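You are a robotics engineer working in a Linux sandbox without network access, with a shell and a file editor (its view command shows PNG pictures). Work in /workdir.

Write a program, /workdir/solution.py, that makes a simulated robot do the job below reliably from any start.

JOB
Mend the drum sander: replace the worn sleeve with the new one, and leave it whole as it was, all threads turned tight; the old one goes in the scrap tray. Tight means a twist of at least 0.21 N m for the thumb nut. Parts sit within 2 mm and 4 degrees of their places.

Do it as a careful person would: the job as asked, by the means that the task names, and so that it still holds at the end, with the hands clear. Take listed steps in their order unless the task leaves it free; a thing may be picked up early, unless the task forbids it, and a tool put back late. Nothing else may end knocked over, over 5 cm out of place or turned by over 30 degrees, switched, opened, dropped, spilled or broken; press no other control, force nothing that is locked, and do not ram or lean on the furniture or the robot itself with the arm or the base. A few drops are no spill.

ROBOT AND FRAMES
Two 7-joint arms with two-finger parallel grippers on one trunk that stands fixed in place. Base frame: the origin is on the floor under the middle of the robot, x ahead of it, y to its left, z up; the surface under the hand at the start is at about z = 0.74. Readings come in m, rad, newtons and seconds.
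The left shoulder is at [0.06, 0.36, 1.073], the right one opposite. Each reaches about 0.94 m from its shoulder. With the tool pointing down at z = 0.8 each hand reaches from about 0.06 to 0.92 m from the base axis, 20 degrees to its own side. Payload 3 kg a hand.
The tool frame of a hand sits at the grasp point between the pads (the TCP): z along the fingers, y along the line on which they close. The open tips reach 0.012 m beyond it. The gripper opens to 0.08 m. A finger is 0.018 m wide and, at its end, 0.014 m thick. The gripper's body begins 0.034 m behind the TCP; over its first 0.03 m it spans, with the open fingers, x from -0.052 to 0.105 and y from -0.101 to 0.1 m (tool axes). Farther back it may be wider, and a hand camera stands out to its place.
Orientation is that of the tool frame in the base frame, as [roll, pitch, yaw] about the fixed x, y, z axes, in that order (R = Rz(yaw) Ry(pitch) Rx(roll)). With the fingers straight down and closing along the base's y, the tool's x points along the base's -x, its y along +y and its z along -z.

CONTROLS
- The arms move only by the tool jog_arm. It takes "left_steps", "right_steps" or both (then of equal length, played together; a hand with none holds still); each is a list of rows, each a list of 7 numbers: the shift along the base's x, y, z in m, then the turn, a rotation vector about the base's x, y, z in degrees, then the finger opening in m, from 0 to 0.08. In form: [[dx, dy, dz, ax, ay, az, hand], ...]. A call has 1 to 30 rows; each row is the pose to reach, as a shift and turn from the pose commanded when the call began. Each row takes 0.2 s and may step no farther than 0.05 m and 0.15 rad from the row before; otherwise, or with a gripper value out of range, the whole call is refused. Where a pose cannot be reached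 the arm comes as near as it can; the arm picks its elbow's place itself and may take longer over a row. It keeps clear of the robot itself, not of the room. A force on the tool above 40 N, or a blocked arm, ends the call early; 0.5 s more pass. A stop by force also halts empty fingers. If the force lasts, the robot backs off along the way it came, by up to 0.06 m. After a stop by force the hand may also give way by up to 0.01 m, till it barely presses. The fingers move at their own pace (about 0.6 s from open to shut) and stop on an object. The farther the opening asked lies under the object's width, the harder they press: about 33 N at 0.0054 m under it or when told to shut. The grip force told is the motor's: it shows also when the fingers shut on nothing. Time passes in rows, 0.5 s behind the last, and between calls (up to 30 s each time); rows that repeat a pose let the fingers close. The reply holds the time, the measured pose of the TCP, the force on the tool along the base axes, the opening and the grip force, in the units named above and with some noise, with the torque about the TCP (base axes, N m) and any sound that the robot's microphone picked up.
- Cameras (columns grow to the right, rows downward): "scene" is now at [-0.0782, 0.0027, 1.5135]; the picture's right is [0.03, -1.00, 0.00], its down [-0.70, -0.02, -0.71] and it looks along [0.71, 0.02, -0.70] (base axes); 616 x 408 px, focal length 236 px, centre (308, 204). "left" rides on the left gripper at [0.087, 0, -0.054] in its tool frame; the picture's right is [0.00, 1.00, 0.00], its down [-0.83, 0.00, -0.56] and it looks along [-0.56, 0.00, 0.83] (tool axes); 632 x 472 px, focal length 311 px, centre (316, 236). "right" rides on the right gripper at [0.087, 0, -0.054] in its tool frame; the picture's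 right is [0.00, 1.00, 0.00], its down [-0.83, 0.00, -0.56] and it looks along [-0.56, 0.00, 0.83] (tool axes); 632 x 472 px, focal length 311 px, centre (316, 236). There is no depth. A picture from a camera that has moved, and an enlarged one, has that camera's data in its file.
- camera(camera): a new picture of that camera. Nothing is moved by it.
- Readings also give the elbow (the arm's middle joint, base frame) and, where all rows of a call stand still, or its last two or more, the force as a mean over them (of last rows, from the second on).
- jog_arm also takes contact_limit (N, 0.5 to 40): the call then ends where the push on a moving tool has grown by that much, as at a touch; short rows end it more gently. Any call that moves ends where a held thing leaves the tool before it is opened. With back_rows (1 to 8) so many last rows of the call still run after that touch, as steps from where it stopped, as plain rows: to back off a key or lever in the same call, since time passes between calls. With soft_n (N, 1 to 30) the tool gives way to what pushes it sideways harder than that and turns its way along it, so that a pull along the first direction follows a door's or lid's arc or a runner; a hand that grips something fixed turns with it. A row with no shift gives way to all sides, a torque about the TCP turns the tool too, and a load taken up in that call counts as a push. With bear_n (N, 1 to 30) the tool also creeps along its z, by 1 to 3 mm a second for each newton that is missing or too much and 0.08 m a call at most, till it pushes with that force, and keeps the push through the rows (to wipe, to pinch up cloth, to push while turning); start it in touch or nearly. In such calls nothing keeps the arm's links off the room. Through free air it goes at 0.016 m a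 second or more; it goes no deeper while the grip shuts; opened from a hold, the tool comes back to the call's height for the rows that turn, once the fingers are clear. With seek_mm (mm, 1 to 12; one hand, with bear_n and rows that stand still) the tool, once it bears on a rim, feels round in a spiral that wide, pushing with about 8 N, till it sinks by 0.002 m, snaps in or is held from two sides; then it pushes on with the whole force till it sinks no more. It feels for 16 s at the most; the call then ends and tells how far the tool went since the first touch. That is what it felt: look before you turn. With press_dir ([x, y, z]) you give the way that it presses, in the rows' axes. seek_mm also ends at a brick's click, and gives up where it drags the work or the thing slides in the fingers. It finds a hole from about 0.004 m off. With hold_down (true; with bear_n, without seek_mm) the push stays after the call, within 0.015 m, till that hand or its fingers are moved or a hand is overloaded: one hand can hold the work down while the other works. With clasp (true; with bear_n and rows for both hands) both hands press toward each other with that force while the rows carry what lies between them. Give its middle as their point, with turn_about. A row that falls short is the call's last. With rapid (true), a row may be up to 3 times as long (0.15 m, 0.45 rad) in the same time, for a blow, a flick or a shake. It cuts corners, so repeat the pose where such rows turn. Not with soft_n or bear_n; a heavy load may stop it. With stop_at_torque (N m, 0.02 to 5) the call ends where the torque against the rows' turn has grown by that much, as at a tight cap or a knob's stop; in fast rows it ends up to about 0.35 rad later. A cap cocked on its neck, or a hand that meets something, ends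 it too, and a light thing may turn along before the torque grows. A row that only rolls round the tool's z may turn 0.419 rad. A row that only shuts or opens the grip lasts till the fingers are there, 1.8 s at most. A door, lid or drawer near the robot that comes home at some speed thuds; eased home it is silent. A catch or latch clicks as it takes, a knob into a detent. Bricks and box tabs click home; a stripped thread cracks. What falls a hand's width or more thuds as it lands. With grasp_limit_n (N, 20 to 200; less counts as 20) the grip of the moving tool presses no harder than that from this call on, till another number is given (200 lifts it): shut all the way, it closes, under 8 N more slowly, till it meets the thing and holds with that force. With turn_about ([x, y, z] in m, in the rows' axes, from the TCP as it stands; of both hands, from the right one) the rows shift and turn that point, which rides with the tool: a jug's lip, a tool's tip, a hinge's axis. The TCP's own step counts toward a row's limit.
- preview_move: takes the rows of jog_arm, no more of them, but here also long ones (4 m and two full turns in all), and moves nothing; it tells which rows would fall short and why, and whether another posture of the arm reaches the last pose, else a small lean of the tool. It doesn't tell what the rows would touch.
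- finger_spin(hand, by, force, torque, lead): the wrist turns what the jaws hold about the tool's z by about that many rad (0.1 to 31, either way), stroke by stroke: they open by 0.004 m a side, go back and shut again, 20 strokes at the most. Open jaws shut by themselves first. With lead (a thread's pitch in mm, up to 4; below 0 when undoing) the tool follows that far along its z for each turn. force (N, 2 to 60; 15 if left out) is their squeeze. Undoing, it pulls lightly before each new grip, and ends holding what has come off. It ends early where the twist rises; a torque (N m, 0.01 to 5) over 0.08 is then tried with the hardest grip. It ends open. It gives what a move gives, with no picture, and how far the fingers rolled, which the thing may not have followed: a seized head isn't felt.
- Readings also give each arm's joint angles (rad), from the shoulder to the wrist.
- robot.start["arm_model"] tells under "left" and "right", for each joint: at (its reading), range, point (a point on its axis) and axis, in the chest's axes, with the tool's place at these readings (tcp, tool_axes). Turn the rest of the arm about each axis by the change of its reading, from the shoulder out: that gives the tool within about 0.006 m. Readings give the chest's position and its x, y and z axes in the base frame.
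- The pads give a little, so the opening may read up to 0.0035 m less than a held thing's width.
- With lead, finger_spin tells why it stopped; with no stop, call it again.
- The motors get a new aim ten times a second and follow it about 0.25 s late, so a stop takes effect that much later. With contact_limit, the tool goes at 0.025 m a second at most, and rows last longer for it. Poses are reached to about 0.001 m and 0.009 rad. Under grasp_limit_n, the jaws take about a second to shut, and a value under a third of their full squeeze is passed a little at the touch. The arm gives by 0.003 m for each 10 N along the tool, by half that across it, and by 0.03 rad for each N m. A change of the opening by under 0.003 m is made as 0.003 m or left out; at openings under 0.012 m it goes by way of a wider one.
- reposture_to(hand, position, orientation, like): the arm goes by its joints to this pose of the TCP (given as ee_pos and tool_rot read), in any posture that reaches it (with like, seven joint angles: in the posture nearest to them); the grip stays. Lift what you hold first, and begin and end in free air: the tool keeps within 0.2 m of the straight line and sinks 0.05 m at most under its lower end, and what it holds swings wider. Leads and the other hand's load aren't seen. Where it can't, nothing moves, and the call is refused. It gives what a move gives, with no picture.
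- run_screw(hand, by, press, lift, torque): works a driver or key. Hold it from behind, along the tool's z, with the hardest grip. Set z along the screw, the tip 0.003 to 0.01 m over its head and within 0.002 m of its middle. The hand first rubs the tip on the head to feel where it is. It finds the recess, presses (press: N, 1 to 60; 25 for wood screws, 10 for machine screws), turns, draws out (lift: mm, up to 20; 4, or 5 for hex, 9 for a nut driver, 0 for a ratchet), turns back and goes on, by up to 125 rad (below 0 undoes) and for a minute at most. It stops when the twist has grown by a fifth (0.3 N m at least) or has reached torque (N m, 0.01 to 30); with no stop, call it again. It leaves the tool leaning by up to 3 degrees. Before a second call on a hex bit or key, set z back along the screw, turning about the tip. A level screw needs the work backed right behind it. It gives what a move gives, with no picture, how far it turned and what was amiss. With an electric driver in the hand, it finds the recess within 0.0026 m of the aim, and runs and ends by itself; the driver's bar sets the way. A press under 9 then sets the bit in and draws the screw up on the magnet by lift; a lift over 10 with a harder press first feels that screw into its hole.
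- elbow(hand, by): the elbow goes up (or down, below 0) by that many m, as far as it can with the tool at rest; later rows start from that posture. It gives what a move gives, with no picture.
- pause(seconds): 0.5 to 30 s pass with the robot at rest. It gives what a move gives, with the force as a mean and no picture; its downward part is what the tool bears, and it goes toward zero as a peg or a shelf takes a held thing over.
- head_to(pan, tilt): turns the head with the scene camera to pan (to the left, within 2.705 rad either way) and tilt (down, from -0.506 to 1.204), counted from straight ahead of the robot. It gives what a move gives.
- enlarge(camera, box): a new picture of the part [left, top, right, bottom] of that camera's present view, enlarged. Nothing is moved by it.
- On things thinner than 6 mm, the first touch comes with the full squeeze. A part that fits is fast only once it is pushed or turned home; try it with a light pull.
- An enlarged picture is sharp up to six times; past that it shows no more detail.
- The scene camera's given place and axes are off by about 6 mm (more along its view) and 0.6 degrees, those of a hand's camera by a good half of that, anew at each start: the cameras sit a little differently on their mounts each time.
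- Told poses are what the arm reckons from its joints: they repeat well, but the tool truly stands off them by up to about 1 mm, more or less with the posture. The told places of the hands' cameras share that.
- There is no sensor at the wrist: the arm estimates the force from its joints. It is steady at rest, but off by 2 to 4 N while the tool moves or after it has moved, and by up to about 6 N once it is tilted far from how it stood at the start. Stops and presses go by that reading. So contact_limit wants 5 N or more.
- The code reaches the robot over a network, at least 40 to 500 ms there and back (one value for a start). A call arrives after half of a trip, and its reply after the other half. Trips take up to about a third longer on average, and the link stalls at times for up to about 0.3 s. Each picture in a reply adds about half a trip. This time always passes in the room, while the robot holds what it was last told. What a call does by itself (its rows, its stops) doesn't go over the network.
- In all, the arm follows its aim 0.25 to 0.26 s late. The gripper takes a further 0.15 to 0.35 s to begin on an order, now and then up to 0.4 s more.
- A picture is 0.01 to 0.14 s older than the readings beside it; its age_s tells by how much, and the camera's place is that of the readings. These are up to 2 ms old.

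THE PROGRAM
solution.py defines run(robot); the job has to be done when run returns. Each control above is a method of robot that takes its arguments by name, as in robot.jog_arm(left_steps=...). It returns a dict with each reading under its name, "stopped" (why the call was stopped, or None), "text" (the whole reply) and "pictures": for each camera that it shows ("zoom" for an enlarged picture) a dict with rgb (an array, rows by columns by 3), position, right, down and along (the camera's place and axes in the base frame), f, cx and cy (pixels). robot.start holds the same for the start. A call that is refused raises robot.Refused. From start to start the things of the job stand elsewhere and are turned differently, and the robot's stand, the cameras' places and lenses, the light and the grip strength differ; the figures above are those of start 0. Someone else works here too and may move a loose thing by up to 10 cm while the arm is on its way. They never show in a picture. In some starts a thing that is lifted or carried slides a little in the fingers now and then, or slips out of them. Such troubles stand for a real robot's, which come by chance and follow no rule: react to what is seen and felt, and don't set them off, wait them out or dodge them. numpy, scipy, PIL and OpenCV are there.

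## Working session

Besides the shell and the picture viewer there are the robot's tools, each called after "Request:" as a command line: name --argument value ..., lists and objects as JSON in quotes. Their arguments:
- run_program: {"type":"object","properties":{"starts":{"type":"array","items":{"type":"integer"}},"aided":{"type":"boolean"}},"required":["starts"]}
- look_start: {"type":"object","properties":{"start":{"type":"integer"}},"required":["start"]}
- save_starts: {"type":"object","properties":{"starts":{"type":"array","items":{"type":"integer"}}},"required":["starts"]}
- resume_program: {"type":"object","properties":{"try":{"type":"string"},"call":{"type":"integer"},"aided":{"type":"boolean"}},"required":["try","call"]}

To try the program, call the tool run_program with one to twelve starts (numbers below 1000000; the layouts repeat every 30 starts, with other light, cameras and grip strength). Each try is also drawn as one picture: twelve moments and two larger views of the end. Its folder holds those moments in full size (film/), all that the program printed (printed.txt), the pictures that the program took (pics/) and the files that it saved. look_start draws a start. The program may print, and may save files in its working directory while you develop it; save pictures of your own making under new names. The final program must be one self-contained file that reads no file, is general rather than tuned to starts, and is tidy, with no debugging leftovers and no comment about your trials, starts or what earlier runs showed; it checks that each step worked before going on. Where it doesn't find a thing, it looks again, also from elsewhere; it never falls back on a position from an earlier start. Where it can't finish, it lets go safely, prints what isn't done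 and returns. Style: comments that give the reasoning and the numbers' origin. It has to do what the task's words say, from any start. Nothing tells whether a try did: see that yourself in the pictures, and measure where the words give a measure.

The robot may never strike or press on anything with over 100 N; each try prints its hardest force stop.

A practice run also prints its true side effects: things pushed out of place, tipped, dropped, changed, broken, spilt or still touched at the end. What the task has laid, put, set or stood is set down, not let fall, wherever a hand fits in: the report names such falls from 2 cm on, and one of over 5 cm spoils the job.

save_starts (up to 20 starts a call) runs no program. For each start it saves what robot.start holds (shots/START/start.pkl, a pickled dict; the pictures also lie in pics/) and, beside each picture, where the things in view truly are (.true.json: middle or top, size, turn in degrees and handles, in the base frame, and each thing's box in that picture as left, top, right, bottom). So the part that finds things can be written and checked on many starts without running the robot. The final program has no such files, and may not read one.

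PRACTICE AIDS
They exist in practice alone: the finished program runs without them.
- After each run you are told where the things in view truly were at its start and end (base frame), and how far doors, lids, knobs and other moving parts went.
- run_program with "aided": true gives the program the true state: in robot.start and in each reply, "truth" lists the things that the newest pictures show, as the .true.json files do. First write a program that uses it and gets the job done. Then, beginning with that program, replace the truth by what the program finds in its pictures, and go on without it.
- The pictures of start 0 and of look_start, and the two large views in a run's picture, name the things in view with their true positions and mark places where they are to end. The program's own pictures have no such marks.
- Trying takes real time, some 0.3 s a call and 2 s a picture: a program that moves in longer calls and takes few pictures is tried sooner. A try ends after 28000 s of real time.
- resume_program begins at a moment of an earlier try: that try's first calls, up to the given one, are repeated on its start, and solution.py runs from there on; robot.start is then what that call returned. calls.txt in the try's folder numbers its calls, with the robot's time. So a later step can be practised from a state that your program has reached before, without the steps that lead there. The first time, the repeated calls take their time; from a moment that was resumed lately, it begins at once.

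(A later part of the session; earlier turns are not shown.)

```bash
cd /workdir && cat src/job.py
```

```text
# ---------------------------------------------------------------- The job

WORK_YAW = 45           # Degrees. At the spindle this leaves the wrist half a turn's room either way.
STRIKE_SAFE = 0.01      # A downward row: in the 0.25 s that a stop takes, it adds under 45 N to the 40 N.


class Job:
    def __init__(self, robot):
        self.robot = robot
        readings = dict(robot.start)
        readings.update(robot.pause(seconds=0.5))  #DEV
        self.hands = [Hand(robot, side, readings) for side in ('left', 'right')]
        self.active = None          # One hand works at a time; the other waits aside.
        self.bench = None
        self.scene = None
        self.scene_mount = Pose()
        self.seat_z = {}            # The seat's height as each arm reckons it.

    # Getting about

    def rise(self, hand, z):
        if hand.aim.p[2] < z - 0.003:
            hand.move(Pose([*hand.aim.p[:2], z], hand.aim.R))

    def travel(self, hand, goal):
        """Takes the hand up, across and down to the goal."""
        if self.active not in (None, hand):
            self.rest(self.active)
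        self.active = hand
        if np.linalg.norm((goal.p - hand.aim.p)[:2]) > 0.004 or np.linalg.norm(rotvec_of(goal.R @ hand.aim.R.T)) > 0.1:
            way = hand.way(goal, 0.02)
            swept = np.vstack([Pose([*pose.p[:2], self.bench.z], pose.R).outward(hand_points(0.06)) for pose in way])
            grazes = min(leaflet.distance(self.bench.sander.inward(swept)) for leaflet in LEAFLETS) < 0.003
            z = self.bench.carrying_z(hand, way) if hand.part and not grazes else self.bench.clear_z
            self.rise(hand, z)
            above = Pose([*goal.p[:2], max(goal.p[2], z)], goal.R)
            if grazes:      # Draw back from the leaflets first, and do the turning there.
                x = self.bench.sander.p[0] - 0.08
                hand.move(Pose([min(x, hand.aim.p[0]), *hand.aim.p[1:]], hand.aim.R))
                hand.move(Pose([min(x, above.p[0]), *above.p[1:]], above.R))
            hand.move(above)
            if goal.p[2] >= z:
                return
        hand.move(goal, STRIKE_SAFE)

    def rest(self, hand):
        """Parks the hand high at its own side, out of the other's way and of the scene camera's view."""
        goal = Pose([0.45, -0.42 * hand.inward, 1.08], down(0))
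        if self.active is hand:
            self.travel(hand, goal)
            self.active = None
        else:
            hand.move(goal)

    def nearest_hand(self, *points):
        """The hand that best reaches all the points, or at least the first."""
        def strain(hand):
            stretches = [hand.stretch(Pose(point, down(0))) for point in points]
            return stretches[0] > REACH - 0.01, max(stretches)
        return min(self.hands, key=strain)

    def first_in_reach(self, hand, choices):
        for tool, pose in islice(choices, 12):
            if hand.reaches(tool, self.bench.clear_z):
                return tool, pose
        return None

    def seat_pose(self, hand, height=0.0):
        return Pose([*self.bench.sander.p[:2], self.seat_z[hand] + height])

    def work_pose(self, hand, height):
        return Pose(self.seat_pose(hand, height).p, hand.upright(WORK_YAW))

    # Looking

    def look_bench(self, middle=None, half_width=0.45):
        """The scene camera's view, enlarged to the bench from its front edge to behind the sander."""
        middle = self.bench.sander.p if middle is None else middle
        area = hull([block(-0.27, 0.15, -half_width, half_width, BENCH_Z, BENCH_Z + 0.12)], Pose([*middle[:2], 0]))
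        reply = self.robot.enlarge(camera='scene', box=self.scene.box_around(area))
        return View(reply['pictures']['zoom'], self.scene_mount)

    def find_sander(self):
        """Searches the arms' working range with the scene camera, turning the head if need be."""
        for pan in (0, 0.3, -0.3):
            self.robot.head_to(pan=pan, tilt=0.8)
            self.scene_mount = Pose()
            self.scene = View(self.robot.camera(camera='scene')['pictures']['scene'])
            middle = np.array([0.68, 0.8 * pan, BENCH_Z + SEAT])
            guesses = [Pose(middle, turn(yaw * DEG * UP)) for yaw in range(-40, 41, 8)]
            pose, match = locate(HOUSING + STACK, guesses, self.look_bench(middle), [0.2, 0.3, 0],
                                 [0.02, 0.02, 0.001, 1e-3, 1e-3, 0.1], step=0.006)
            dbg('sander', pose.p, rotvec_of(pose.R), round(match, 2))  #DEV
            if match > GOOD:
                return Pose(pose.p, turn(rotvec_of(pose.R) * UP))
        raise Trouble('the sander is not to be seen')

    def overlook(self, hand, shape, depth, screens=()):
        """Finds the whole sander with the hand's camera, also if it was pushed by 10 cm; gives view and pose."""
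        sander = self.bench.sander
        for back, side in ((0.06, 0.0), (0.03, 0.06), (0.1, -0.04)):
            self.travel(hand, hand.within_reach(Pose(sander.p + [-back, -side * hand.inward, 0.185], down(0))))
            view = hand.look()
            view.screens += screens
            for yaws, spread, step in (([0], 0.04, 0.003), (range(-30, 31, 5), 0.12, 0.005)):
                pose, match = locate(shape, [sander * Pose(R=turn(yaw * DEG * UP)) for yaw in yaws], view,
                                     [spread, spread, depth], [0.01, 0.01, depth + 1e-4, 0.004, 0.004, 0.1], step=step)
                dbg('overlook', pose.p, rotvec_of(pose.R), round(match, 2))  #DEV
                if match > GOOD:
                    return view, Pose(pose.p, turn(rotvec_of(pose.R) * UP))
        raise Trouble(f'the {hand.side} camera does not find the sander')

    def sander_has_moved(self, hand):
        """Finds the sander anew, since it stands loose on the bench."""
        before = self.bench.sander
        _, pose = self.overlook(hand, HOUSING, 0.0, [(STACK, before)])
        moved = np.linalg.norm((pose.p - before.p)[:2]) > 0.002
        if moved:
            self.bench.sander = Pose([*pose.p[:2], before.p[2]], pose.R)
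        return moved

    def calibrate(self, hand):
        """Measures the spindle's place and the true place of the hand's camera together.

        The camera's error turns with the hand and the spindle does not, so views from four sides tell
        them apart. Only the height stays open, and that is felt on top of the nut.
        """
        far, sander = self.overlook(hand, HOUSING + STACK, 0.015)
        over = (NUT_TOP + TIP + 0.022) * UP     # The height is still uncertain by 1 cm.
        views, seen = [], []
        for yaw in (-50, 205, 125, 40):
            hand.move(Pose(sander.p + over, hand.upright(yaw)), STRIKE_SAFE)
            view = hand.look(hull(STACK, sander, 0.012))
            pose, match = locate(STACK, spun(sander), view, [0.024, 0.024, 0.006], [0.01] * 3 + [0.006, 0.006, 1])
            dbg('near', pose.p, round(match, 2))  #DEV
            if match > GOOD:
                views.append(view)
                seen.append(pose)
        if len(views) < 3:
            raise Trouble(f'the {hand.side} camera does not see the spindle clearly')
        # The place as seen is the true place less the camera's offset, turned into the base frame.
        rows = np.vstack([np.c_[np.eye(3), -view.told.R] for view in views])
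        axis = sander.p + np.linalg.lstsq(rows, np.concatenate([pose.p - sander.p for pose in seen]), rcond=0.1)[0][:3]
        hand.opening = 0.015    # Both fingertips then come down on the knob, either side of its bore.
        hand.move(Pose(axis + over, hand.aim.R))
        axis[2] = hand.touch(0.045) - NUT_TOP
        offset = np.mean([(axis - pose.p) @ view.told.R for view, pose in zip(views, seen)], 0)
        for view in [far] + views:
            view.frame = view.told * Pose(offset)
        pose, match = fit(STACK, Pose(axis, turn(rotvec_of(seen[-1].R) * UP)), [far] + views,
                          [0.003, 0.003, 1e-6, 0.001, 0.001, 1], mount_slack=[0.004] * 3 + [0.006] * 3, reach=0.0015)
        mount = far.told.inverse() * far.frame
        dbg('calibrated', hand.side, pose.p, round(match, 2), mount.p, rotvec_of(mount.R))  #DEV
        if np.linalg.norm(mount.p) > 0.02:
            raise Trouble('the thumb nut was not felt where it was seen')
        hand.mount, self.seat_z[hand] = mount, pose.p[2]
        self.bench.sander = Pose(pose.p, sander.R)

    def find_spindle(self, hand, part):
        """Brings the held part over the spindle, high enough to see past it, and measures the spindle's place."""
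        for _ in range(2):
            self.travel(hand, self.work_pose(hand, STUD_TOP + hand.held.p[2] + 0.03))
            guess = self.seat_pose(hand)
            view = hand.look(hull(part.beneath, guess, 0.006))
            pose, match = locate(part.beneath, [guess], view, [0.008, 0.008, 0],
                                 [0.005, 0.005, 1e-4, 1e-3, 1e-3, 1e-6], step=0.001)
            dbg('spindle', pose.p, pose.p - guess.p, round(match, 2))  #DEV
            if match > GOOD:
                if part not in SLEEVES:     # What sits on the spindle has play; the stud itself is the surer mark.
                    stud, match = fit(STUD, pose, [view], [0.0005, 0.0005] + [1e-6] * 4, reach=0.0007)
                    dbg('  stud', stud.p - guess.p, round(match, 2))  #DEV
                    pose = stud if match > GOOD else pose
                self.bench.sander.p[:2] = pose.outward(part.mouth * UP)[:2]
                return
            if not self.sander_has_moved(hand):
                break
        raise Trouble(f'the spindle does not look ready for the {part.name}')

    def on_spindle(self, hand, part):
        """The part's pose if it is on the spindle, at any height, else None."""
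        hand.opening = part.width + SPARE
        half = (part.mouth - part.seat) / 2
        for _ in range(2):
            self.travel(hand, self.work_pose(hand, part.mouth + max(part.height, 0.015) + TIP + 0.005))
            guess = self.seat_pose(hand, part.seat + half)
            view = hand.look(np.vstack([hull(part.shape, guess.shifted(z * UP), 0.01) for z in (-half, half)]))
            view.screens += [] if part is NUT else [(STUD, self.seat_pose(hand))]
            for rock in (0.003, 0.1):
                pose, match = locate(part.shape, part.spins(guess), view, [0.003, 0.003, half + 0.001],
                                     [0.002, 0.002, 0.003, rock, rock, 1.0 if part.sided else 1e-6], step=0.001)
                dbg('on_spindle', part.name, pose.p - self.seat_pose(hand, part.seat).p, pose.R[:2, 2] / DEG, round(match, 2))  #DEV
                # A rim beneath can pass for the part, but only for one that would be sunk below its seat.
                if match > GOOD and self.over_seat(hand, part, pose) > -0.003:
                    return pose
            if not self.sander_has_moved(hand):
                break
        return None

    def over_seat(self, hand, part, pose):
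        return pose.p[2] - self.seat_z[hand] - part.seat

    def look_closer(self, hand, part, point):
        """The pose of the part if the hand's camera finds it near this point, in any attitude, else None."""
        self.travel(hand, self.bench.viewpoint(hand, part, point))
        view = hand.look(point + (part.width + 0.025) * np.r_[np.eye(3), -np.eye(3)])
        odd = [tilt for tilt in range(15, 180 if part.sided else 90, 15) if tilt not in part.rests]
        return next(iter(self.bench.search(part, view, point, [0.03, 0.03], 0.002, [*part.rests, *odd])), None)

    def bench_views(self, part):
        """Views of the bench, each one more trouble to get than the one before."""
        for _ in range(2):      # The part may be moved while the hand is on its way to it.
            yield self.look_bench()
        if self.active:
            self.rest(self.active)
        sander = self.bench.sander
        for y in (0, -0.3, 0.3):
            yield self.look_bench(sander.p + [0, y, 0], 0.2)
        for x, y in ((-0.12, 0), (-0.03, -0.14), (0.05, -0.05), (-0.1, -0.3), (-0.03, 0.14), (0.05, 0.05), (-0.1, 0.3)):
            point = sander.outward([x, y, 0])
            point[2] = self.bench.level(part, point) + 0.005
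            hand = self.nearest_hand(point)
            self.travel(hand, self.bench.viewpoint(hand, part, point))
            yield hand.look()

    def find(self, part, bound_for):
        """The pose of a part that is off the spindle. What a wide view suggests is checked from close by."""
        for view in self.bench_views(part):
            for guess in self.bench.search(part, view, *self.bench.area, 0.004, part.rests)[:2]:
                hand = self.nearest_hand(guess.p, bound_for)
                pose = self.look_closer(hand, part, part.middle(guess))
                if pose:
                    return pose
        raise Trouble(f'the {part.name} is nowhere to be seen')

    def find_tray(self):
        for view in self.bench_views(WORN):
            if self.bench.find_tray(view):
                return self.bench.tray
        raise Trouble('the scrap tray is nowhere to be seen')

    # Handling

    def grip(self, hand, part, pose, goal):
        """From just above, goes down round the part and shuts the fingers on it."""
        if hand.feel(goal.p[2] + 0.002, 10, 0.004) and hand.pose.p[2] > goal.p[2] + 0.004:
            raise Trouble(f'the fingers met something on the way to the {part.name}')
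        hand.settle(goal)
        hand.shut(part, pose)

    def pick_up(self, part, lying, bound_for):
        """Takes a part that lies about, and lifts it; returns the hand that has it."""
        first = self.nearest_hand(lying.p, bound_for)
        for hand in sorted(self.hands, key=lambda hand: hand is not first):
            choice = self.first_in_reach(hand, self.bench.grasps(hand, part, lying))
            if choice:
                break
        else:
            raise Trouble(f'no hand gets at the {part.name}')
        goal, pose = choice
        hand.opening = part.width + SPARE
        above = (hull(part.shape, pose)[:, 2].max() + TIP + 0.018 - goal.p[2]) * UP
        self.travel(hand, goal.shifted(above))
        rock = 0.003 if abs(pose.R[2, 2]) > 0.999 else 0.05
        again, match = locate(part.shape, [pose], hand.look(hull(part.shape, pose, 0.01)), [0.006, 0.006, 0],
                              [0.005, 0.005, 0.001, rock, rock, 0.3 if part.sided else 1e-6])
        dbg('pick_up', part.name, again.p - pose.p, round(match, 2), truth(part, again))  #DEV
        if match < GOOD:
            raise Trouble(f'the {part.name} is no longer where it was')
        goal = goal.shifted((part.middle(again) - part.middle(pose)) * [1, 1, 0])
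        hand.move(goal.shifted(above - 0.008 * UP), STRIKE_SAFE)
        self.bench.loose.pop(part, None)
        self.grip(hand, part, again, goal)
        hand.move(hand.aim.shifted(0.025 * UP))
        return hand

    def fetch(self, part, bound_for, lying=None):
        """Gets the part upright into a hand that reaches its goal, setting it down between grips as needed."""
        for _ in range(5):
            hand = self.pick_up(part, lying or self.find(part, bound_for), bound_for)
            if hand.see_load() and hand.holds_straight() and hand.stretch(Pose(bound_for, down(0))) < REACH - 0.005:
                return hand
            lying = self.lay_down(hand)
        raise Trouble(f'the {part.name} does not come upright into the fingers')

    def set_down(self, hand, places):
        """Sets the held part down at one of the places; returns its pose as it is then seen, or None."""
        part = hand.part
        for _ in range(3):      # If the part slides on the way, the hand has to stand otherwise.
            choice = self.first_in_reach(hand, self.bench.landings(hand, places))
            if not choice:
                raise Trouble(f'there is no room to set the {part.name} down')
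            goal, pose = choice
            self.travel(hand, goal.shifted(0.025 * UP))
            made_out = hand.see_load()
            if np.linalg.norm((goal * hand.held).p - pose.p) < 0.002:
                break
        if hand.lower((pose * hand.held.inverse()).p[2], 6) > 0.006 and made_out:
            raise Trouble(f'the {part.name} met something on its way down')
        hand.release()
        self.bench.loose[part] = pose
        hand.move(hand.aim.shifted(0.04 * UP), STRIKE_SAFE)
        seen = self.look_closer(hand, part, part.middle(pose))
        self.bench.loose[part] = seen or pose
        return seen

    def lay_down(self, hand):
        """Sets the held part down on the bench, where the hand that is to use it can take it."""
        user = self.nearest_hand((self.bench.tray if hand.part is WORN else self.bench.sander).p)
        return self.set_down(hand, self.bench.bare_places(self.look_bench(), hand.pose.p, [hand, user]))

    def unscrew(self, hand, pose):
        """Turns the nut until it is off its thread and held. The hand drifts, so it is centred every two turns."""
        force = 25
        for _ in range(8):
            goal = Pose(pose.p + (NUT.waist + 0.005) * UP, hand.aim.R)
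            hand.move(goal, STRIKE_SAFE)
            hand.settle(goal)
            hand.spin(by=-4 * np.pi, force=force, lead=-PITCH)
            if hand.opening == 0:
                hand.part, hand.held = NUT, Pose((NUT.waist + 0.004) * UP, FINGERS_DOWN)
                return
            before, pose = pose, self.look_at_nut(hand)
            if pose.p[2] < before.p[2] + 0.001:     # It has not risen: the fingers slipped on it.
                force = 60
        raise Trouble('the thumb nut does not come off')

    def look_at_nut(self, hand):
        """Draws the fingers back from the nut after turning it, and returns its pose."""
        hand.opening = NUT.width + SPARE
        hand.move(self.work_pose(hand, STUD_TOP + NUT.height + TIP + 0.005))
        pose = self.on_spindle(hand, NUT)
        if pose is None:
            raise Trouble('the thumb nut has left the spindle')
        return pose

    def take_off(self, hand, part, pose):
        if part is NUT:
            self.unscrew(hand, pose)
        else:
            # The tips must stay above the washer's lower face, or they would meet the sleeve,
            # and the palm must stay above the stud.
            z = max(pose.p[2] + max(part.waist + 0.003, TIP + 0.0005), self.seat_z[hand] + STUD_TOP - PALM)
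            hand.move(Pose([*pose.p[:2], hand.aim.p[2]], hand.aim.R))
            self.grip(hand, part, pose, Pose([*pose.p[:2], z], hand.aim.R))
        if hand.feel(self.seat_z[hand] + STUD_TOP + hand.held.p[2] + 0.008, 30, 0.004):
            raise Trouble(f'the {part.name} does not come off')
        if not hand.see_load():
            raise Trouble(f'the {part.name} is not to be made out in the fingers')

    def slide_on(self, hand):
        """Lowers the held part over the spindle and lets it go there."""
        part = hand.part
        for _ in range(4):
            self.find_spindle(hand, part)
            if not (hand.see_load() and hand.holds_straight()):
                raise Trouble(f'the {part.name} has slid in the fingers')
            # The nut rests on the thread's first turn, 8 mm over its seat. A sleeve can be led down
            # only till the stud nears the palm, and slides the last few mm by itself.
            home = max(part.seat + (0.008 if part is NUT else 0), STUD_TOP - PALM - hand.held.p[2] + 0.004)
            goal = self.work_pose(hand, home) * Pose(R=FINGERS_DOWN) * hand.held.inverse()
            mouth = goal.shifted((part.mouth + 0.003 - home) * UP)
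            hand.move(Pose([*mouth.p[:2], hand.aim.p[2]], mouth.R))
            if not hand.feel(mouth.p[2], 8, 0.004):
                hand.settle(mouth)
            short = hand.lower(goal.p[2], 20, 0.003) if part is NEW else hand.lower(goal.p[2], 7, 0.0015)
            dbg('inserted', part.name, hand.pose.p - goal.p)  #DEV
            # A sleeve that binds when it is half on is better pressed home than pulled at.
            if short < (0.025 if part is NEW else 0.003) or hand.feel(mouth.p[2] + 0.003, 15, 0.004):
                hand.release()
                hand.move(hand.aim.shifted(0.035 * UP), STRIKE_SAFE)
                return
        raise Trouble(f'the {part.name} does not go onto the spindle')

    def press_home(self, hand, part):
        """Pushes a part down the spindle with both fingertips on its rim."""
        hand.opening = 0.032
        hand.move(hand.aim)
        hand.lower(self.seat_z[hand] + part.seat + part.height + TIP - 0.003, 28)

    def let_go(self):
        """Frees the working hand after trouble, without letting anything fall."""
        hand = self.active
        if hand is None:
            return
        if hand.part:
            hand.jog([hand.aim] * 4)    # Fingers that have lost their load need this long to shut.
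            foot = self.bench.sander.inward((hand.pose * hand.held).p)
            threaded = np.hypot(*foot[:2]) < 0.005 and foot[2] < hand.part.mouth - 0.004
            if hand.gap > 0.004 and not threaded:
                try:
                    self.lay_down(hand)
                except (Trouble, self.robot.Refused):
                    if hand.part and hand.gap > 0.004:
                        hand.lower(self.bench.z + TIP, 8, 0.004)
        if hand.part:
            hand.release()
        self.rise(hand, self.bench.clear_z)

    # The steps. Each one looks first how things stand, so it can be run again after any trouble.

    def survey(self):
        for hand in self.hands:
            self.rest(hand)
        roughly = self.find_sander()
        self.bench = Bench(roughly)
        for hand in sorted(self.hands, key=lambda hand: hand is self.nearest_hand(roughly.p)):
            hand.mount = Pose()
            self.calibrate(hand)
        # The sander's measured place corrects the scene camera, whose errors come to 3 cm at the most.
        error = self.bench.sander.p - roughly.p
        self.scene_mount = Pose(error @ self.scene.told.R if np.linalg.norm(error) < 0.045 else (0, 0, 0))
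        view = self.look_bench()
        self.bench.find_tray(view)
        for pose in self.bench.search(NEW, view, *self.bench.area, 0.004, [0])[:1]:
            self.bench.loose[NEW] = pose

    def lay_aside(self, part):
        hand = self.nearest_hand(self.bench.sander.p)
        pose = self.on_spindle(hand, part)
        if pose:
            self.take_off(hand, part, pose)
        else:
            pose = self.find(part, self.bench.sander.p)
            if part in self.bench.loose and np.linalg.norm(pose.p - self.bench.loose[part].p) < 0.01:
                return
            hand = self.pick_up(part, pose, self.bench.sander.p)
            hand.see_load()
        if self.lay_down(hand) is None:
            raise Trouble(f'the {part.name} is not where it was laid')

    def scrap_worn(self):
        tray = self.find_tray()
        hand = self.nearest_hand(self.bench.sander.p, tray.p)
        pose = self.on_spindle(hand, WORN)
        if pose:
            self.take_off(hand, WORN, pose)
        else:
            pose = self.find(WORN, tray.p)
            if self.is_scrapped(pose):
                return
            hand = self.fetch(WORN, tray.p, pose)
        for _ in range(3):      # The tray may be moved while the hand is on its way.
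            self.travel(hand, self.bench.viewpoint(hand, WORN, tray.p + 0.04 * UP))
            if not (self.bench.find_tray(hand.look()) or self.bench.find_tray(self.look_bench())):
                raise Trouble('the scrap tray is no longer to be seen')
            before, tray = tray, self.bench.tray
            if np.linalg.norm(tray.p - before.p) < 0.02:
                break
        pose = self.set_down(hand, [tray.outward([x, 0, TRAY_FLOOR]) for x in (0, -0.012)])
        self.bench.find_tray(hand.look())
        if pose is None or not self.is_scrapped(pose):
            raise Trouble('the worn sleeve is not in the scrap tray')

    def is_scrapped(self, pose):
        ends = pose.outward([[0, 0, 0], [0, 0, WORN.height]])
        return self.bench.in_tray(ends).all()

    def put_on(self, part):
        """Gets the part onto the spindle; returns the hand that did it and the part's pose."""
        hand = self.nearest_hand(self.bench.sander.p)
        pose = None if part in self.bench.loose else self.on_spindle(hand, part)
        if pose is None:
            hand = self.fetch(part, self.bench.sander.p)
            self.slide_on(hand)
            pose = self.on_spindle(hand, part)
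        if pose is None:
            raise Trouble(f'the {part.name} is not on the spindle')
        return hand, pose

    def seat(self, part):
        hand, pose = self.put_on(part)
        if self.over_seat(hand, part, pose) > 0.0015:
            self.press_home(hand, part)
            pose = self.on_spindle(hand, part)
            if pose and self.over_seat(hand, part, pose) > 0.002:
                self.take_off(hand, part, pose)
            if pose is None or hand.part:
                raise Trouble(f'the {part.name} does not go down to its seat')

    def screw_on_nut(self):
        """Done when the twist has reached TIGHT twice running and the nut is seen down on the washer."""
        hand, pose = self.put_on(NUT)
        tight = 0
        for _ in range(12):
            goal = Pose(pose.p + (NUT.waist + 0.003) * UP, hand.aim.R)
            hand.move(goal, STRIKE_SAFE)
            hand.settle(goal)
            tight = tight + 1 if 'torque asked' in hand.spin(by=6 * np.pi, force=20, lead=PITCH, torque=TIGHT) else 0
            pose = self.look_at_nut(hand)
            if tight >= 2 and self.over_seat(hand, NUT, pose) < 0.0015:
                return
            if tight >= 3:      # Tight while still high: it sits askew on the thread, so begin afresh.
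                self.take_off(hand, NUT, pose)
                break
        raise Trouble('the thumb nut does not come down tight')

    def stand_clear(self):
        if self.active:
            self.rest(self.active)

    def attempt(self, step):
        """Runs a step till it works. A part may slip more than once, hence six tries."""
        for _ in range(6):
            for action in (step, self.let_go):
                try:
                    action()
                    if action is step:
                        return True
                except (Trouble, self.robot.Refused) as trouble:
                    print('Trouble:', trouble)
                    dbg('TROUBLE', trouble)  #DEV
        return False


def run(robot):
    robot = Spy(robot)  #DEV
    job = Job(robot)
    steps = [('find the sander', job.survey),
             ('take off the thumb nut', lambda: job.lay_aside(NUT)),
             ('take off the washer', lambda: job.lay_aside(WASHER)),
             ('put the worn sleeve in the scrap tray', job.scrap_worn),
             ('put on the new sleeve', lambda: job.seat(NEW)),
             ('put on the washer', lambda: job.seat(WASHER)),
             ('screw the thumb nut tight', job.screw_on_nut),
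             ('take the hands clear', job.stand_clear)]
    steps = resumed(job, steps)  #DEV
    for number, (_, step) in enumerate(steps):
        dbg('STEP', _); SPY['step'] = _  #DEV
        if not job.attempt(step):
            print('Not done:', '; '.join(name for name, _ in steps[number:]))
            return
    print('Done: the new sleeve is on, the thumb nut is tight, and the worn sleeve is in the scrap tray.')
```

```bash
cd /workdir && cat src/devlog.py build.sh res.sh ev.sh ed.py t10.py t11.py t12.py dev.py; ls runs | tail -30
```

```text
def log(hand, r):
    import sys
    h = hand.side
    known = ('clock', 'left_', 'right_', 'chest', 'head', 'right joints', 'left joints')
    extra = [l[:130] for l in r['text'].split('\n') if not l.startswith(known)]
    f = sys._getframe(2); names = []
    while f and len(names) < 3:
        if f.f_code.co_name != 'jog': names.append(f.f_code.co_name)
        f = f.f_back
    lean, yaw = lean_and_yaw(hand.pose.R)
    dbg(f"{r['clock']:.0f} {h[0]} {'<'.join(names)} {r[h+'_ee_pos']} lean {np.round(lean[:2]/DEG,1)} yaw {yaw/DEG:.0f} F {r[h+'_wrist_force']} Mz {r[h+'_moment'][2]} gap {r[h+'_finger_gap']} {r[h+'_grip_force']}", extra or '')


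def dbg(*a):
    with open('log.txt', 'a') as f:
        with np.printoptions(precision=4, suppress=True):
            print(f'[{SPY.get("n", 0)}]', *a, file=f)


SPY = {}


class Spy:
    def __init__(self, robot):
        self._r = robot; self.start = robot.start; self.Refused = robot.Refused
        SPY.setdefault('n', 0)

    def __getattr__(self, name):
        def call(**k):
            dump()
            r = getattr(self._r, name)(**k)
            SPY['n'] += 1
            for t in r.get('truth') or []:
                if 'centre' in t: SPY[t['name']] = t
            return r
        return call


def truth(part, pose):
    t = SPY.get(part.name)
    if not t: return ''
    return f"truth {t['centre']} tilt {t.get('tilt')} err {np.round(1000 * (pose.outward(part.height / 2 * UP) - t['centre']), 1)}"


def dump():
    import pickle
    job = SPY.get('job')
    if job is None or job.bench is None: return
    P = lambda p: p and (p.p.tolist(), p.R.tolist())
    st = dict(n=SPY['n'], step=SPY['step'], sander=P(job.bench.sander), tray=P(job.bench.tray), scene_mount=P(job.scene_mount),
              loose={k.name: P(v) for k, v in job.bench.loose.items()}, active=job.active and job.active.side,
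              hands={h.side: (P(h.mount), h.part and h.part.name, P(h.held), job.seat_z.get(h) and float(job.seat_z[h]), P(h.aim), h.opening) for h in job.hands})
    with open('states.txt', 'a') as f: print(repr(st), file=f)


STATE = None


def resumed(job, steps):
    SPY['job'] = job
    st = STATE
    if st is None: return steps
    P = lambda p: p and Pose(*p)
    parts = {p.name: p for p in (NUT, WASHER, WORN, NEW)}
    job.scene_mount = P(st['scene_mount'])
    job.scene = View(job.robot.camera(camera='scene')['pictures']['scene'])
    SPY['n'] += st['n']; SPY['step'] = st['step']
    job.bench = Bench(P(st['sander'])); job.bench.tray = P(st['tray'])
    job.bench.loose = {parts[k]: P(v) for k, v in st['loose'].items()}
    for h in job.hands:
        m, part, held, z, aim, opening = st['hands'][h.side]
        h.mount, h.part, h.held, job.seat_z[h], h.aim, h.opening = P(m), parts.get(part), P(held), z, P(aim), opening
        if h.side == st['active']: job.active = h
    steps = steps[[n for n, _ in steps].index(st['step']):]
    return prelude(job, steps)


def prelude(job, steps):
    job.let_go()
    return steps
#!/bin/bash
cd /workdir
if [ "$1" = final ]; then cat src/vision.py src/parts.py src/hand.py src/bench.py src/job.py | grep -v '#DEV' > solution.py
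else cat src/vision.py src/parts.py src/hand.py src/bench.py src/job.py src/devlog.py $1 > solution.py; fi
python -c "import ast;ast.parse(open('solution.py').read())"
#!/bin/bash
# res.sh RUN CALL [extra.py]: dev build that resumes with the program's state after that call
cd /workdir; (echo; echo "STATE = $(grep "^{'n': $2," runs/$1/states.txt | head -1)"; [ -n "$3" ] && cat $3) > /tmp/st.py; ./build.sh /tmp/st.py
#!/bin/bash
# ev.sh RUN [from] [to]: the log without plain moves
awk -F'[][]' -v a=${2:-0} -v b=${3:-99999} '$2>=a && $2<=b' runs/$1/log.txt | grep -v "lean \[.*[0-9] *$" | grep -v "changed by as much" | sed 's/; the commanded pose.*//; s/ F \[.*Mz [-0-9.]*//' | cut -c1-${W:-210}
def ed(f,*pairs):
    p='/workdir/src/'+f; s=open(p).read()
    for a,b in zip(pairs[::2],pairs[1::2]):
        if isinstance(a,tuple):
            i=s.index(a[0]); j=s.index(a[1],i); s=s[:i]+b+s[j:]
        else:
            assert s.count(a)==1,(s.count(a),a); s=s.replace(a,b)
    open(p,'w').write(s)
import solution as S, time, re, glob
from solution import *
from dev import *
np.set_printoptions(precision=4,suppress=True,linewidth=200)
S.dbg=print
def mount(run,side):
    for l in open(f'runs/{run}/log.txt'):
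        if 'calibrated '+side in l:
            a=re.findall(r'\[([^\]]*)\]',l); f=lambda s:np.array([float(x) for x in s.split()])
            return f(a[1]),Pose(f(a[2]),turn(f(a[3])))
if __name__=='__main__':
    run='012_start0'
    v=View(load(sorted(glob.glob(f'runs/{run}/pics/*zoom.png'))[-1]))
    p,m=locate(HOUSING+DRUM,[Pose([.65,-.005,.796])],v,[.04,.04,0],[.02,.02,.001,1e-3,1e-3,.1],step=.004); print(p.p,m)
    b=Bench(Pose(p.p))
    t=time.time(); b.find_tray(v); print(time.time()-t)
    for part in (NEW,WORN,NUT,WASHER):
        v.screens=[]
        t=time.time(); r=b.search(part,v,b.sander.p-[.05,0,SEAT],[.24,.48],.004,part.rests); print(time.time()-t,len(r))
from t10 import *
def pic(run,call):
    run=glob.glob(f'runs/{run}*')[0]
    calls=[l.split() for l in open(f'{run}/calls.txt') if l[0].isdigit()]
    kind=[c[3] for c in calls if int(c[0])==call][0]
    cam=[int(c[0]) for c in calls if c[3]==kind]
    fs=sorted(f for f in glob.glob(f'{run}/pics/*.png') if '/000_' not in f and ('zoom' in f)==(kind=='enlarge'))
    return load(fs[cam.index(call)-len(cam)])
if __name__=='__main__':
    p,m=mount('017_start0','right'); p2,m2=mount('017_start0','left')
    ims=[]
    for c in (251,253):
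        v=View(pic('017_start0',c),m); ims.append(draw(S,v,[(HOUSING+FLANGE,Pose([.6489,-.006,.7964]))])[::-1,::-1])
    ims.append(pic('017_start0',289)['rgb']); ims.append(pic('017_start0',292)['rgb'][::-1,::-1])
    sheet(ims,2)
from t11 import *
PARTS={p.name:p for p in (NUT,WASHER,WORN,NEW)}
def state(run,call):
    run=glob.glob(f'runs/{run}*')[0]
    for l in open(run+'/states.txt'):
        if l.startswith("{'n': %d,"%call): return eval(l)
def hview(run,call,load=True):
    st=state(run,call-1); m,part,held,z,aim,op=st['hands'][st['active']]
    aim=Pose(*aim); sc=[(finger_screens(PARTS[part].width if part else op),aim)]
    if part and load: sc.append((PARTS[part].shape,aim*Pose(*held)))
    return View(pic(run,call),Pose(*m),sc),Pose([*st['sander'][0][:2],z or .796]),st
if __name__=='__main__':
    ims=[]
    for run,c in (('018_start3',206),('018_start4',257)):
        v,g,st=hview(run,c)
        p,m=locate(NUT.beneath,[g],v,[.008,.008,0],[0.005, 0.005, 1e-4, 1e-3, 1e-3, 1e-6], step=0.001); print(p.p-g.p,m)
        ims.append(draw(S,v,[(NUT.beneath,p)])[::-1,::-1])
    sheet(ims,2)
import json,glob,sys,numpy as np,cv2
from PIL import Image
def load(f):
    if not f.endswith('.png'):
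        a,b=f.split('/'); f=glob.glob(f'/workdir/runs/{a}*/pics/{b}*.png')[0]
    d=json.load(open(f[:-4]+'.json')); d={k:(np.array(v) if isinstance(v,list) else v) for k,v in d.items()}
    d['rgb']=np.array(Image.open(f).convert('RGB')); return d
def draw(V,view,items):
    im=view.rgb.clip(0,255).astype(np.uint8).copy()
    for shape,pose in items:
        p,_=V.outline(shape,pose,view,0.002); s=V.unscreened(view,p)
        for (u,v),k in zip(view.project(p),s):
            if abs(u)<2000 and abs(v)<2000: cv2.circle(im,(int(round(u)),int(round(v))),1,(0,255,0) if k else (255,0,255),-1)
    return im
def sheet(ims,cols,out='/workdir/pics/a.png',scale=1):
    h=max(i.shape[0] for i in ims);w=max(i.shape[1] for i in ims)
    W=np.zeros((h*((len(ims)+cols-1)//cols),w*cols,3),np.uint8)
    for j,i in enumerate(ims): W[(j//cols)*h:(j//cols)*h+i.shape[0],(j%cols)*w:(j%cols)*w+i.shape[1]]=i
    if scale!=1: W=cv2.resize(W,None,fx=scale,fy=scale,interpolation=cv2.INTER_AREA)
    Image.fromarray(W).save(out)
002_start1
004_start0
005_start0
006_start0
007_start0
008_start0
009_start0
010_start0
011_start0
011_start21
011_start7
011_start8
012_start0
012_start21
012_start7
012_start8
013_start21
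014_start7
015_start21
016_start0
017_start0
017_start21
018_start0
018_start1
018_start2
018_start3
018_start4
018_start5
```

```bash
cd /workdir && for s in 0 1 2 3 4 5; do echo == $s; grep -E "\] (spindle|  stud|overlook|TROUBLE|inserted)" runs/018_start$s/log.txt | cut -c1-150 | head -40; done
```

```text
== 0
[10] overlook [ 0.6495 -0.0077  0.7922] [-0.0008  0.0026 -0.0073] 0.73
[27] overlook [ 0.6523 -0.0052  0.7972] [0.0029 0.0016 0.0017] 0.85
[158] spindle [ 0.6493 -0.0064  0.7956] [-0.0005 -0.0017  0.    ] 0.88
[164] inserted new sleeve [ 0.0005  0.0003 -0.0041]
[186] spindle [ 0.6488 -0.0064  0.7956] [-0.0005 -0.      0.    ] 0.83
[186]   stud [-0.0004  0.      0.    ] 0.58
[190] inserted clamp washer [-0.0003  0.      0.0005]
[211] TROUBLE stopped in row 9 (right hand): the held thing left the tool; the commanded pose is now the measured one
[220] overlook [ 0.6491 -0.0069  0.7963] [-0.0007  0.0009 -0.0034] 0.53
[220] overlook [ 0.6491 -0.0059  0.7963] [ 0.001   0.0007 -0.0068] 0.73
[238] spindle [ 0.6486 -0.0066  0.7956] [-0.0001 -0.0002  0.    ] 0.74
[238]   stud [-0.     -0.0003  0.    ] 0.55
[243] inserted thumb nut [0.0002 0.     0.0007]
== 1
[10] overlook [ 0.6489 -0.0038  0.7979] [-0.0001  0.0028  0.0012] 0.81
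[27] overlook [ 0.6437 -0.002   0.7964] [ 0.0012 -0.0015  0.0091] 0.76
[78] TROUBLE stopped in row 13 (right hand): the held thing left the tool; the commanded pose is now the measured one
[87] overlook [ 0.651  -0.0047  0.7962] [-0.0009 -0.0005  0.0103] 0.56
[87] overlook [ 0.651  -0.0046  0.7962] [-0.0009 -0.0005  0.0102] 0.56
[89] overlook [ 0.6505 -0.006   0.7962] [-0.0009  0.0002  0.0088] 0.61
[94] TROUBLE no hand gets at the thumb nut
[102] overlook [ 0.6513 -0.0046  0.7962] [-0.0006 -0.0008  0.0104] 0.59
[102] overlook [ 0.6513 -0.0046  0.7962] [-0.0006 -0.0007  0.0103] 0.59
[104] overlook [ 0.6506 -0.0058  0.7962] [-0.0006 -0.0001  0.0081] 0.61
[109] TROUBLE no hand gets at the thumb nut
[117] overlook [ 0.6511 -0.0048  0.7962] [-0.0009 -0.0005  0.0103] 0.53
[117] overlook [ 0.6511 -0.0047  0.7962] [-0.0008 -0.0005  0.0101] 0.54
[119] overlook [ 0.6508 -0.0058  0.7962] [-0.0006 -0.0002  0.0074] 0.63
[124] TROUBLE no hand gets at the thumb nut
[132] overlook [ 0.6511 -0.0047  0.7962] [-0.0009 -0.0008  0.0091] 0.57
[132] overlook [ 0.6511 -0.0047  0.7962] [-0.0008 -0.0008  0.009 ] 0.57
[134] overlook [ 0.6507 -0.0058  0.7962] [-0.0007  0.      0.0088] 0.65
[139] TROUBLE no hand gets at the thumb nut
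[147] overlook [ 0.6512 -0.0048  0.7962] [-0.001  -0.0006  0.009 ] 0.55
[147] overlook [ 0.6512 -0.0048  0.7962] [-0.001  -0.0005  0.009 ] 0.56
[149] overlook [ 0.6506 -0.0059  0.7962] [-0.0008 -0.0001  0.0086] 0.63
[154] TROUBLE no hand gets at the thumb nut
== 2
[10] overlook [0.6967 0.0458 0.7985] [ 0.003   0.0019 -0.0006] 0.77
[28] overlook [0.7014 0.0462 0.7883] [0.0031 0.0019 0.0025] 0.81
[152] spindle [0.6999 0.0449 0.7964] [-0.0006 -0.0002 -0.    ] 0.9
[157] inserted new sleeve [-0.0004 -0.0003 -0.0046]
[178] TROUBLE stopped in row 6 (left hand): the held thing left the tool; the commanded pose is now the measured one
[187] overlook [0.701  0.0449 0.7964] [-0.0003 -0.0003  0.0034] 0.52
[187] overlook [0.701  0.0449 0.7964] [-0.0003 -0.0003  0.0033] 0.52
[189] overlook [0.7011 0.0436 0.7964] [-0.0008  0.0001 -0.0017] 0.58
[189] overlook [0.7011 0.0436 0.7964] [-0.0008  0.0001 -0.0017] 0.58
[191] overlook [0.7006 0.044  0.7964] [-0.0004  0.001   0.0016] 0.65
[208] spindle [0.7007 0.0457 0.7964] [0.0008 0.0008 0.    ] 0.79
[208]   stud [0.0005 0.0005 0.    ] 0.84
[215] inserted clamp washer [-0.0003 -0.      0.0001]
[237] spindle [0.7001 0.0453 0.7964] [-0.0003 -0.0001 -0.    ] 0.7
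[237]   stud [-0.0001 -0.0002 -0.    ] 0.88
[242] inserted thumb nut [-0.0004 -0.0001 -0.0005]
== 3
[10] overlook [ 0.6987 -0.0541  0.7917] [0.0018 0.0019 0.005 ] 0.8
[27] overlook [ 0.6983 -0.0574  0.7838] [-0.0028  0.0036  0.0023] 0.77
[151] spindle [ 0.6987 -0.0544  0.7955] [-0.0003 -0.0001  0.    ] 0.9
[157] inserted new sleeve [-0.    -0.    -0.004]
[179] spindle [ 0.6986 -0.0539  0.7955] [-0.0001  0.0005  0.    ] 0.75
[179]   stud [0.0001 0.0002 0.    ] 0.83
[184] inserted clamp washer [ 0.0005  0.     -0.    ]
[206] spindle [ 0.6986 -0.0545  0.7955] [-0.0002 -0.0002  0.    ] 0.38
[208] overlook [ 0.699  -0.0528  0.7955] [ 0.0001  0.0008 -0.0022] 0.55
[208] overlook [ 0.699  -0.0528  0.7955] [ 0.0001  0.0008 -0.0022] 0.55
[210] overlook [ 0.6995 -0.0532  0.7955] [ 0.0001  0.0007 -0.0061] 0.55
[210] overlook [ 0.6995 -0.0532  0.7955] [ 0.0001  0.0007 -0.0063] 0.55
[212] overlook [ 0.6991 -0.0527  0.7955] [ 0.0004  0.0013 -0.0024] 0.73
[212] TROUBLE the spindle does not look ready for the thumb nut
[242] spindle [ 0.6986 -0.0543  0.7955] [-0.0002 -0.0001  0.    ] 0.36
[244] overlook [ 0.6994 -0.0527  0.7955] [ 0.      0.0005 -0.0003] 0.56
[244] overlook [ 0.6994 -0.0527  0.7955] [ 0.      0.0005 -0.0003] 0.55
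[246] overlook [ 0.6994 -0.053   0.7955] [-0.0003  0.0003 -0.0002] 0.55
[246] overlook [ 0.6994 -0.053   0.7955] [-0.0003  0.0004 -0.0002] 0.55
[248] overlook [ 0.6989 -0.0529  0.7955] [ 0.0005  0.0013 -0.0041] 0.7
[248] TROUBLE the spindle does not look ready for the thumb nut
[282] spindle [ 0.6987 -0.0544  0.7955] [-0.0001 -0.0002  0.    ] 0.39
[284] overlook [ 0.6995 -0.0529  0.7955] [ 0.0002  0.0007 -0.0024] 0.55
[284] overlook [ 0.6995 -0.0529  0.7955] [ 0.0002  0.0007 -0.0024] 0.55
[286] overlook [ 0.6994 -0.053   0.7955] [-0.0002  0.0005 -0.0018] 0.55
[286] overlook [ 0.6994 -0.053   0.7955] [-0.0003  0.0005 -0.0014] 0.54
[288] overlook [ 0.6988 -0.0527  0.7955] [ 0.0001  0.0008 -0.0001] 0.68
[288] TROUBLE the spindle does not look ready for the thumb nut
[302] overlook [ 0.6991 -0.0532  0.7955] [ 0.0011  0.0002 -0.0034] 0.58
[302] overlook [ 0.6991 -0.0533  0.7955] [ 0.0014  0.0003 -0.004 ] 0.6
[304] overlook [ 0.6994 -0.0531  0.7955] [-0.0001  0.     -0.0033] 0.57
[304] overlook [ 0.6994 -0.0531  0.7955] [-0.0001  0.     -0.0033] 0.57
[306] overlook [ 0.699  -0.0529  0.7955] [ 0.0009  0.0014 -0.0025] 0.66
[324] spindle [ 0.6989 -0.0542  0.7955] [0. 0. 0.] 0.37
[326] overlook [ 0.6995 -0.0529  0.7955] [ 0.0002  0.0009 -0.0027] 0.56
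[326] overlook [ 0.6995 -0.0529  0.7955] [ 0.0002  0.0009 -0.0027] 0.56
[328] overlook [ 0.6992 -0.0554  0.7955] [-0.0004  0.001  -0.0025] 0.55
[328] overlook [ 0.6991 -0.0553  0.7955] [-0.0006  0.001  -0.0016] 0.57
[330] overlook [ 0.6986 -0.0528  0.7955] [ 0.0005  0.0014 -0.0036] 0.69
[330] TROUBLE the spindle does not look ready for the thumb nut
== 4
[10] overlook [ 0.7008 -0.0517  0.7876] [-0.      0.0047 -0.0003] 0.77
[27] overlook [ 0.6986 -0.0533  0.7901] [ 0.0022  0.0044 -0.0011] 0.81
[149] spindle [ 0.6995 -0.0543  0.7959] [ 0.0001  0.0002 -0.    ] 0.95
[155] inserted new sleeve [-0.0005 -0.0004 -0.0042]
[178] TROUBLE stopped in row 5 (right hand): the held thing left the tool; the commanded pose is now the measured one
[189] overlook [ 0.7009 -0.0548  0.7959] [-0.0001  0.0009 -0.001 ] 0.55
[189] overlook [ 0.7009 -0.0546  0.7959] [ 0.      0.0008 -0.001 ] 0.53
[191] overlook [ 0.7007 -0.0556  0.7959] [-0.0011 -0.0004 -0.0011] 0.6
[191] overlook [ 0.7007 -0.0556  0.7959] [-0.0011 -0.0004 -0.0014] 0.59
[193] overlook [ 0.7006 -0.0529  0.7959] [ 0.0014  0.0008 -0.0048] 0.78
[197] TROUBLE no hand gets at the clamp washer
[204] overlook [ 0.7008 -0.0547  0.7959] [-0.0002  0.0007 -0.0022] 0.55
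[204] overlook [ 0.7008 -0.0545  0.7959] [-0.0001  0.0008 -0.0028] 0.53
[206] overlook [ 0.7007 -0.0555  0.7959] [-0.001  -0.0009 -0.0041] 0.6
[206] overlook [ 0.7007 -0.0555  0.7959] [-0.0012 -0.0009 -0.0044] 0.61
[230] spindle [ 0.6995 -0.0549  0.7959] [-0.     -0.0007  0.    ] 0.78
[230]   stud [-0.     -0.0003  0.    ] 0.91
[237] inserted clamp washer [ 0.      0.0011 -0.0009]
[257] spindle [ 0.6995 -0.0546  0.7959] [-0. -0.  0.] 0.53
[259] overlook [ 0.7007 -0.0549  0.7959] [ 0.      0.0002 -0.0042] 0.49
[259] overlook [ 0.7007 -0.0547  0.7959] [ 0.0001  0.0001 -0.0037] 0.54
[261] overlook [ 0.6988 -0.0558  0.7959] [-0.0004  0.0011 -0.0027] 0.68
[261] TROUBLE the spindle does not look ready for the thumb nut
[288] TROUBLE stopped in row 5 (right hand): the held thing left the tool; the commanded pose is now the measured one
[297] overlook [ 0.7006 -0.0547  0.7959] [-0.      0.0002 -0.0008] 0.53
[297] overlook [ 0.7006 -0.0546  0.7959] [ 0.      0.0002 -0.001 ] 0.55
[299] overlook [ 0.6986 -0.0559  0.7959] [ 0.0002  0.0006 -0.0056] 0.68
[315] spindle [ 0.6996 -0.0544  0.7959] [0.0001 0.0001 0.    ] 0.54
[317] overlook [ 0.7007 -0.055   0.7959] [-0.0001  0.0002 -0.0068] 0.4
[317] overlook [ 0.7007 -0.0546  0.7959] [ 0.0001  0.0001 -0.0057] 0.51
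[319] overlook [ 0.7006 -0.0559  0.7959] [-0.0006  0.0001 -0.0027] 0.61
[319] TROUBLE the spindle does not look ready for the thumb nut
[349] spindle [ 0.7001 -0.0536  0.7959] [ 0.0006  0.001  -0.    ] 0.62
[349]   stud [ 0.0007  0.0007 -0.    ] 0.52
[358] inserted thumb nut [0.0005 0.0002 0.0001]
== 5
[10] overlook [0.6553 0.045  0.7846] [-0.0031  0.0005  0.0058] 0.78
[27] overlook [0.6576 0.0429 0.7925] [-0.0022  0.0035 -0.0039] 0.78
[141] spindle [0.6498 0.0446 0.7961] [-0.0001 -0.0004  0.    ] 0.95
[145] inserted new sleeve [ 0.0002 -0.0009 -0.0022]
[167] spindle [0.6492 0.0448 0.7961] [-0.0006  0.0002 -0.    ] 0.9
[167]   stud [-0.0005  0.0002 -0.    ] 0.74
[171] inserted clamp washer [ 0.0002  0.     -0.0001]
[193] spindle [0.6502 0.0449 0.7961] [0.0008 0.0001 0.    ] 0.58
[195] overlook [0.6505 0.0463 0.7961] [-0.      0.0005  0.0023] 0.55
[195] overlook [0.6505 0.0463 0.7961] [-0.0001  0.0005  0.0023] 0.55
[197] overlook [0.6503 0.0464 0.7961] [ 0.0005  0.0003 -0.0005] 0.56
[197] overlook [0.6504 0.0463 0.7961] [0.0006 0.0001 0.0024] 0.56
[199] overlook [0.6502 0.0459 0.7961] [ 0.0002  0.0015 -0.0008] 0.67
[199] TROUBLE the spindle does not look ready for the thumb nut
[230] spindle [0.6505 0.0452 0.796 ] [0.0011 0.0004 0.    ] 0.61
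[230]   stud [0.0009 0.0004 0.    ] 0.6
[238] inserted thumb nut [-0.0004 -0.0001 -0.0009]
```

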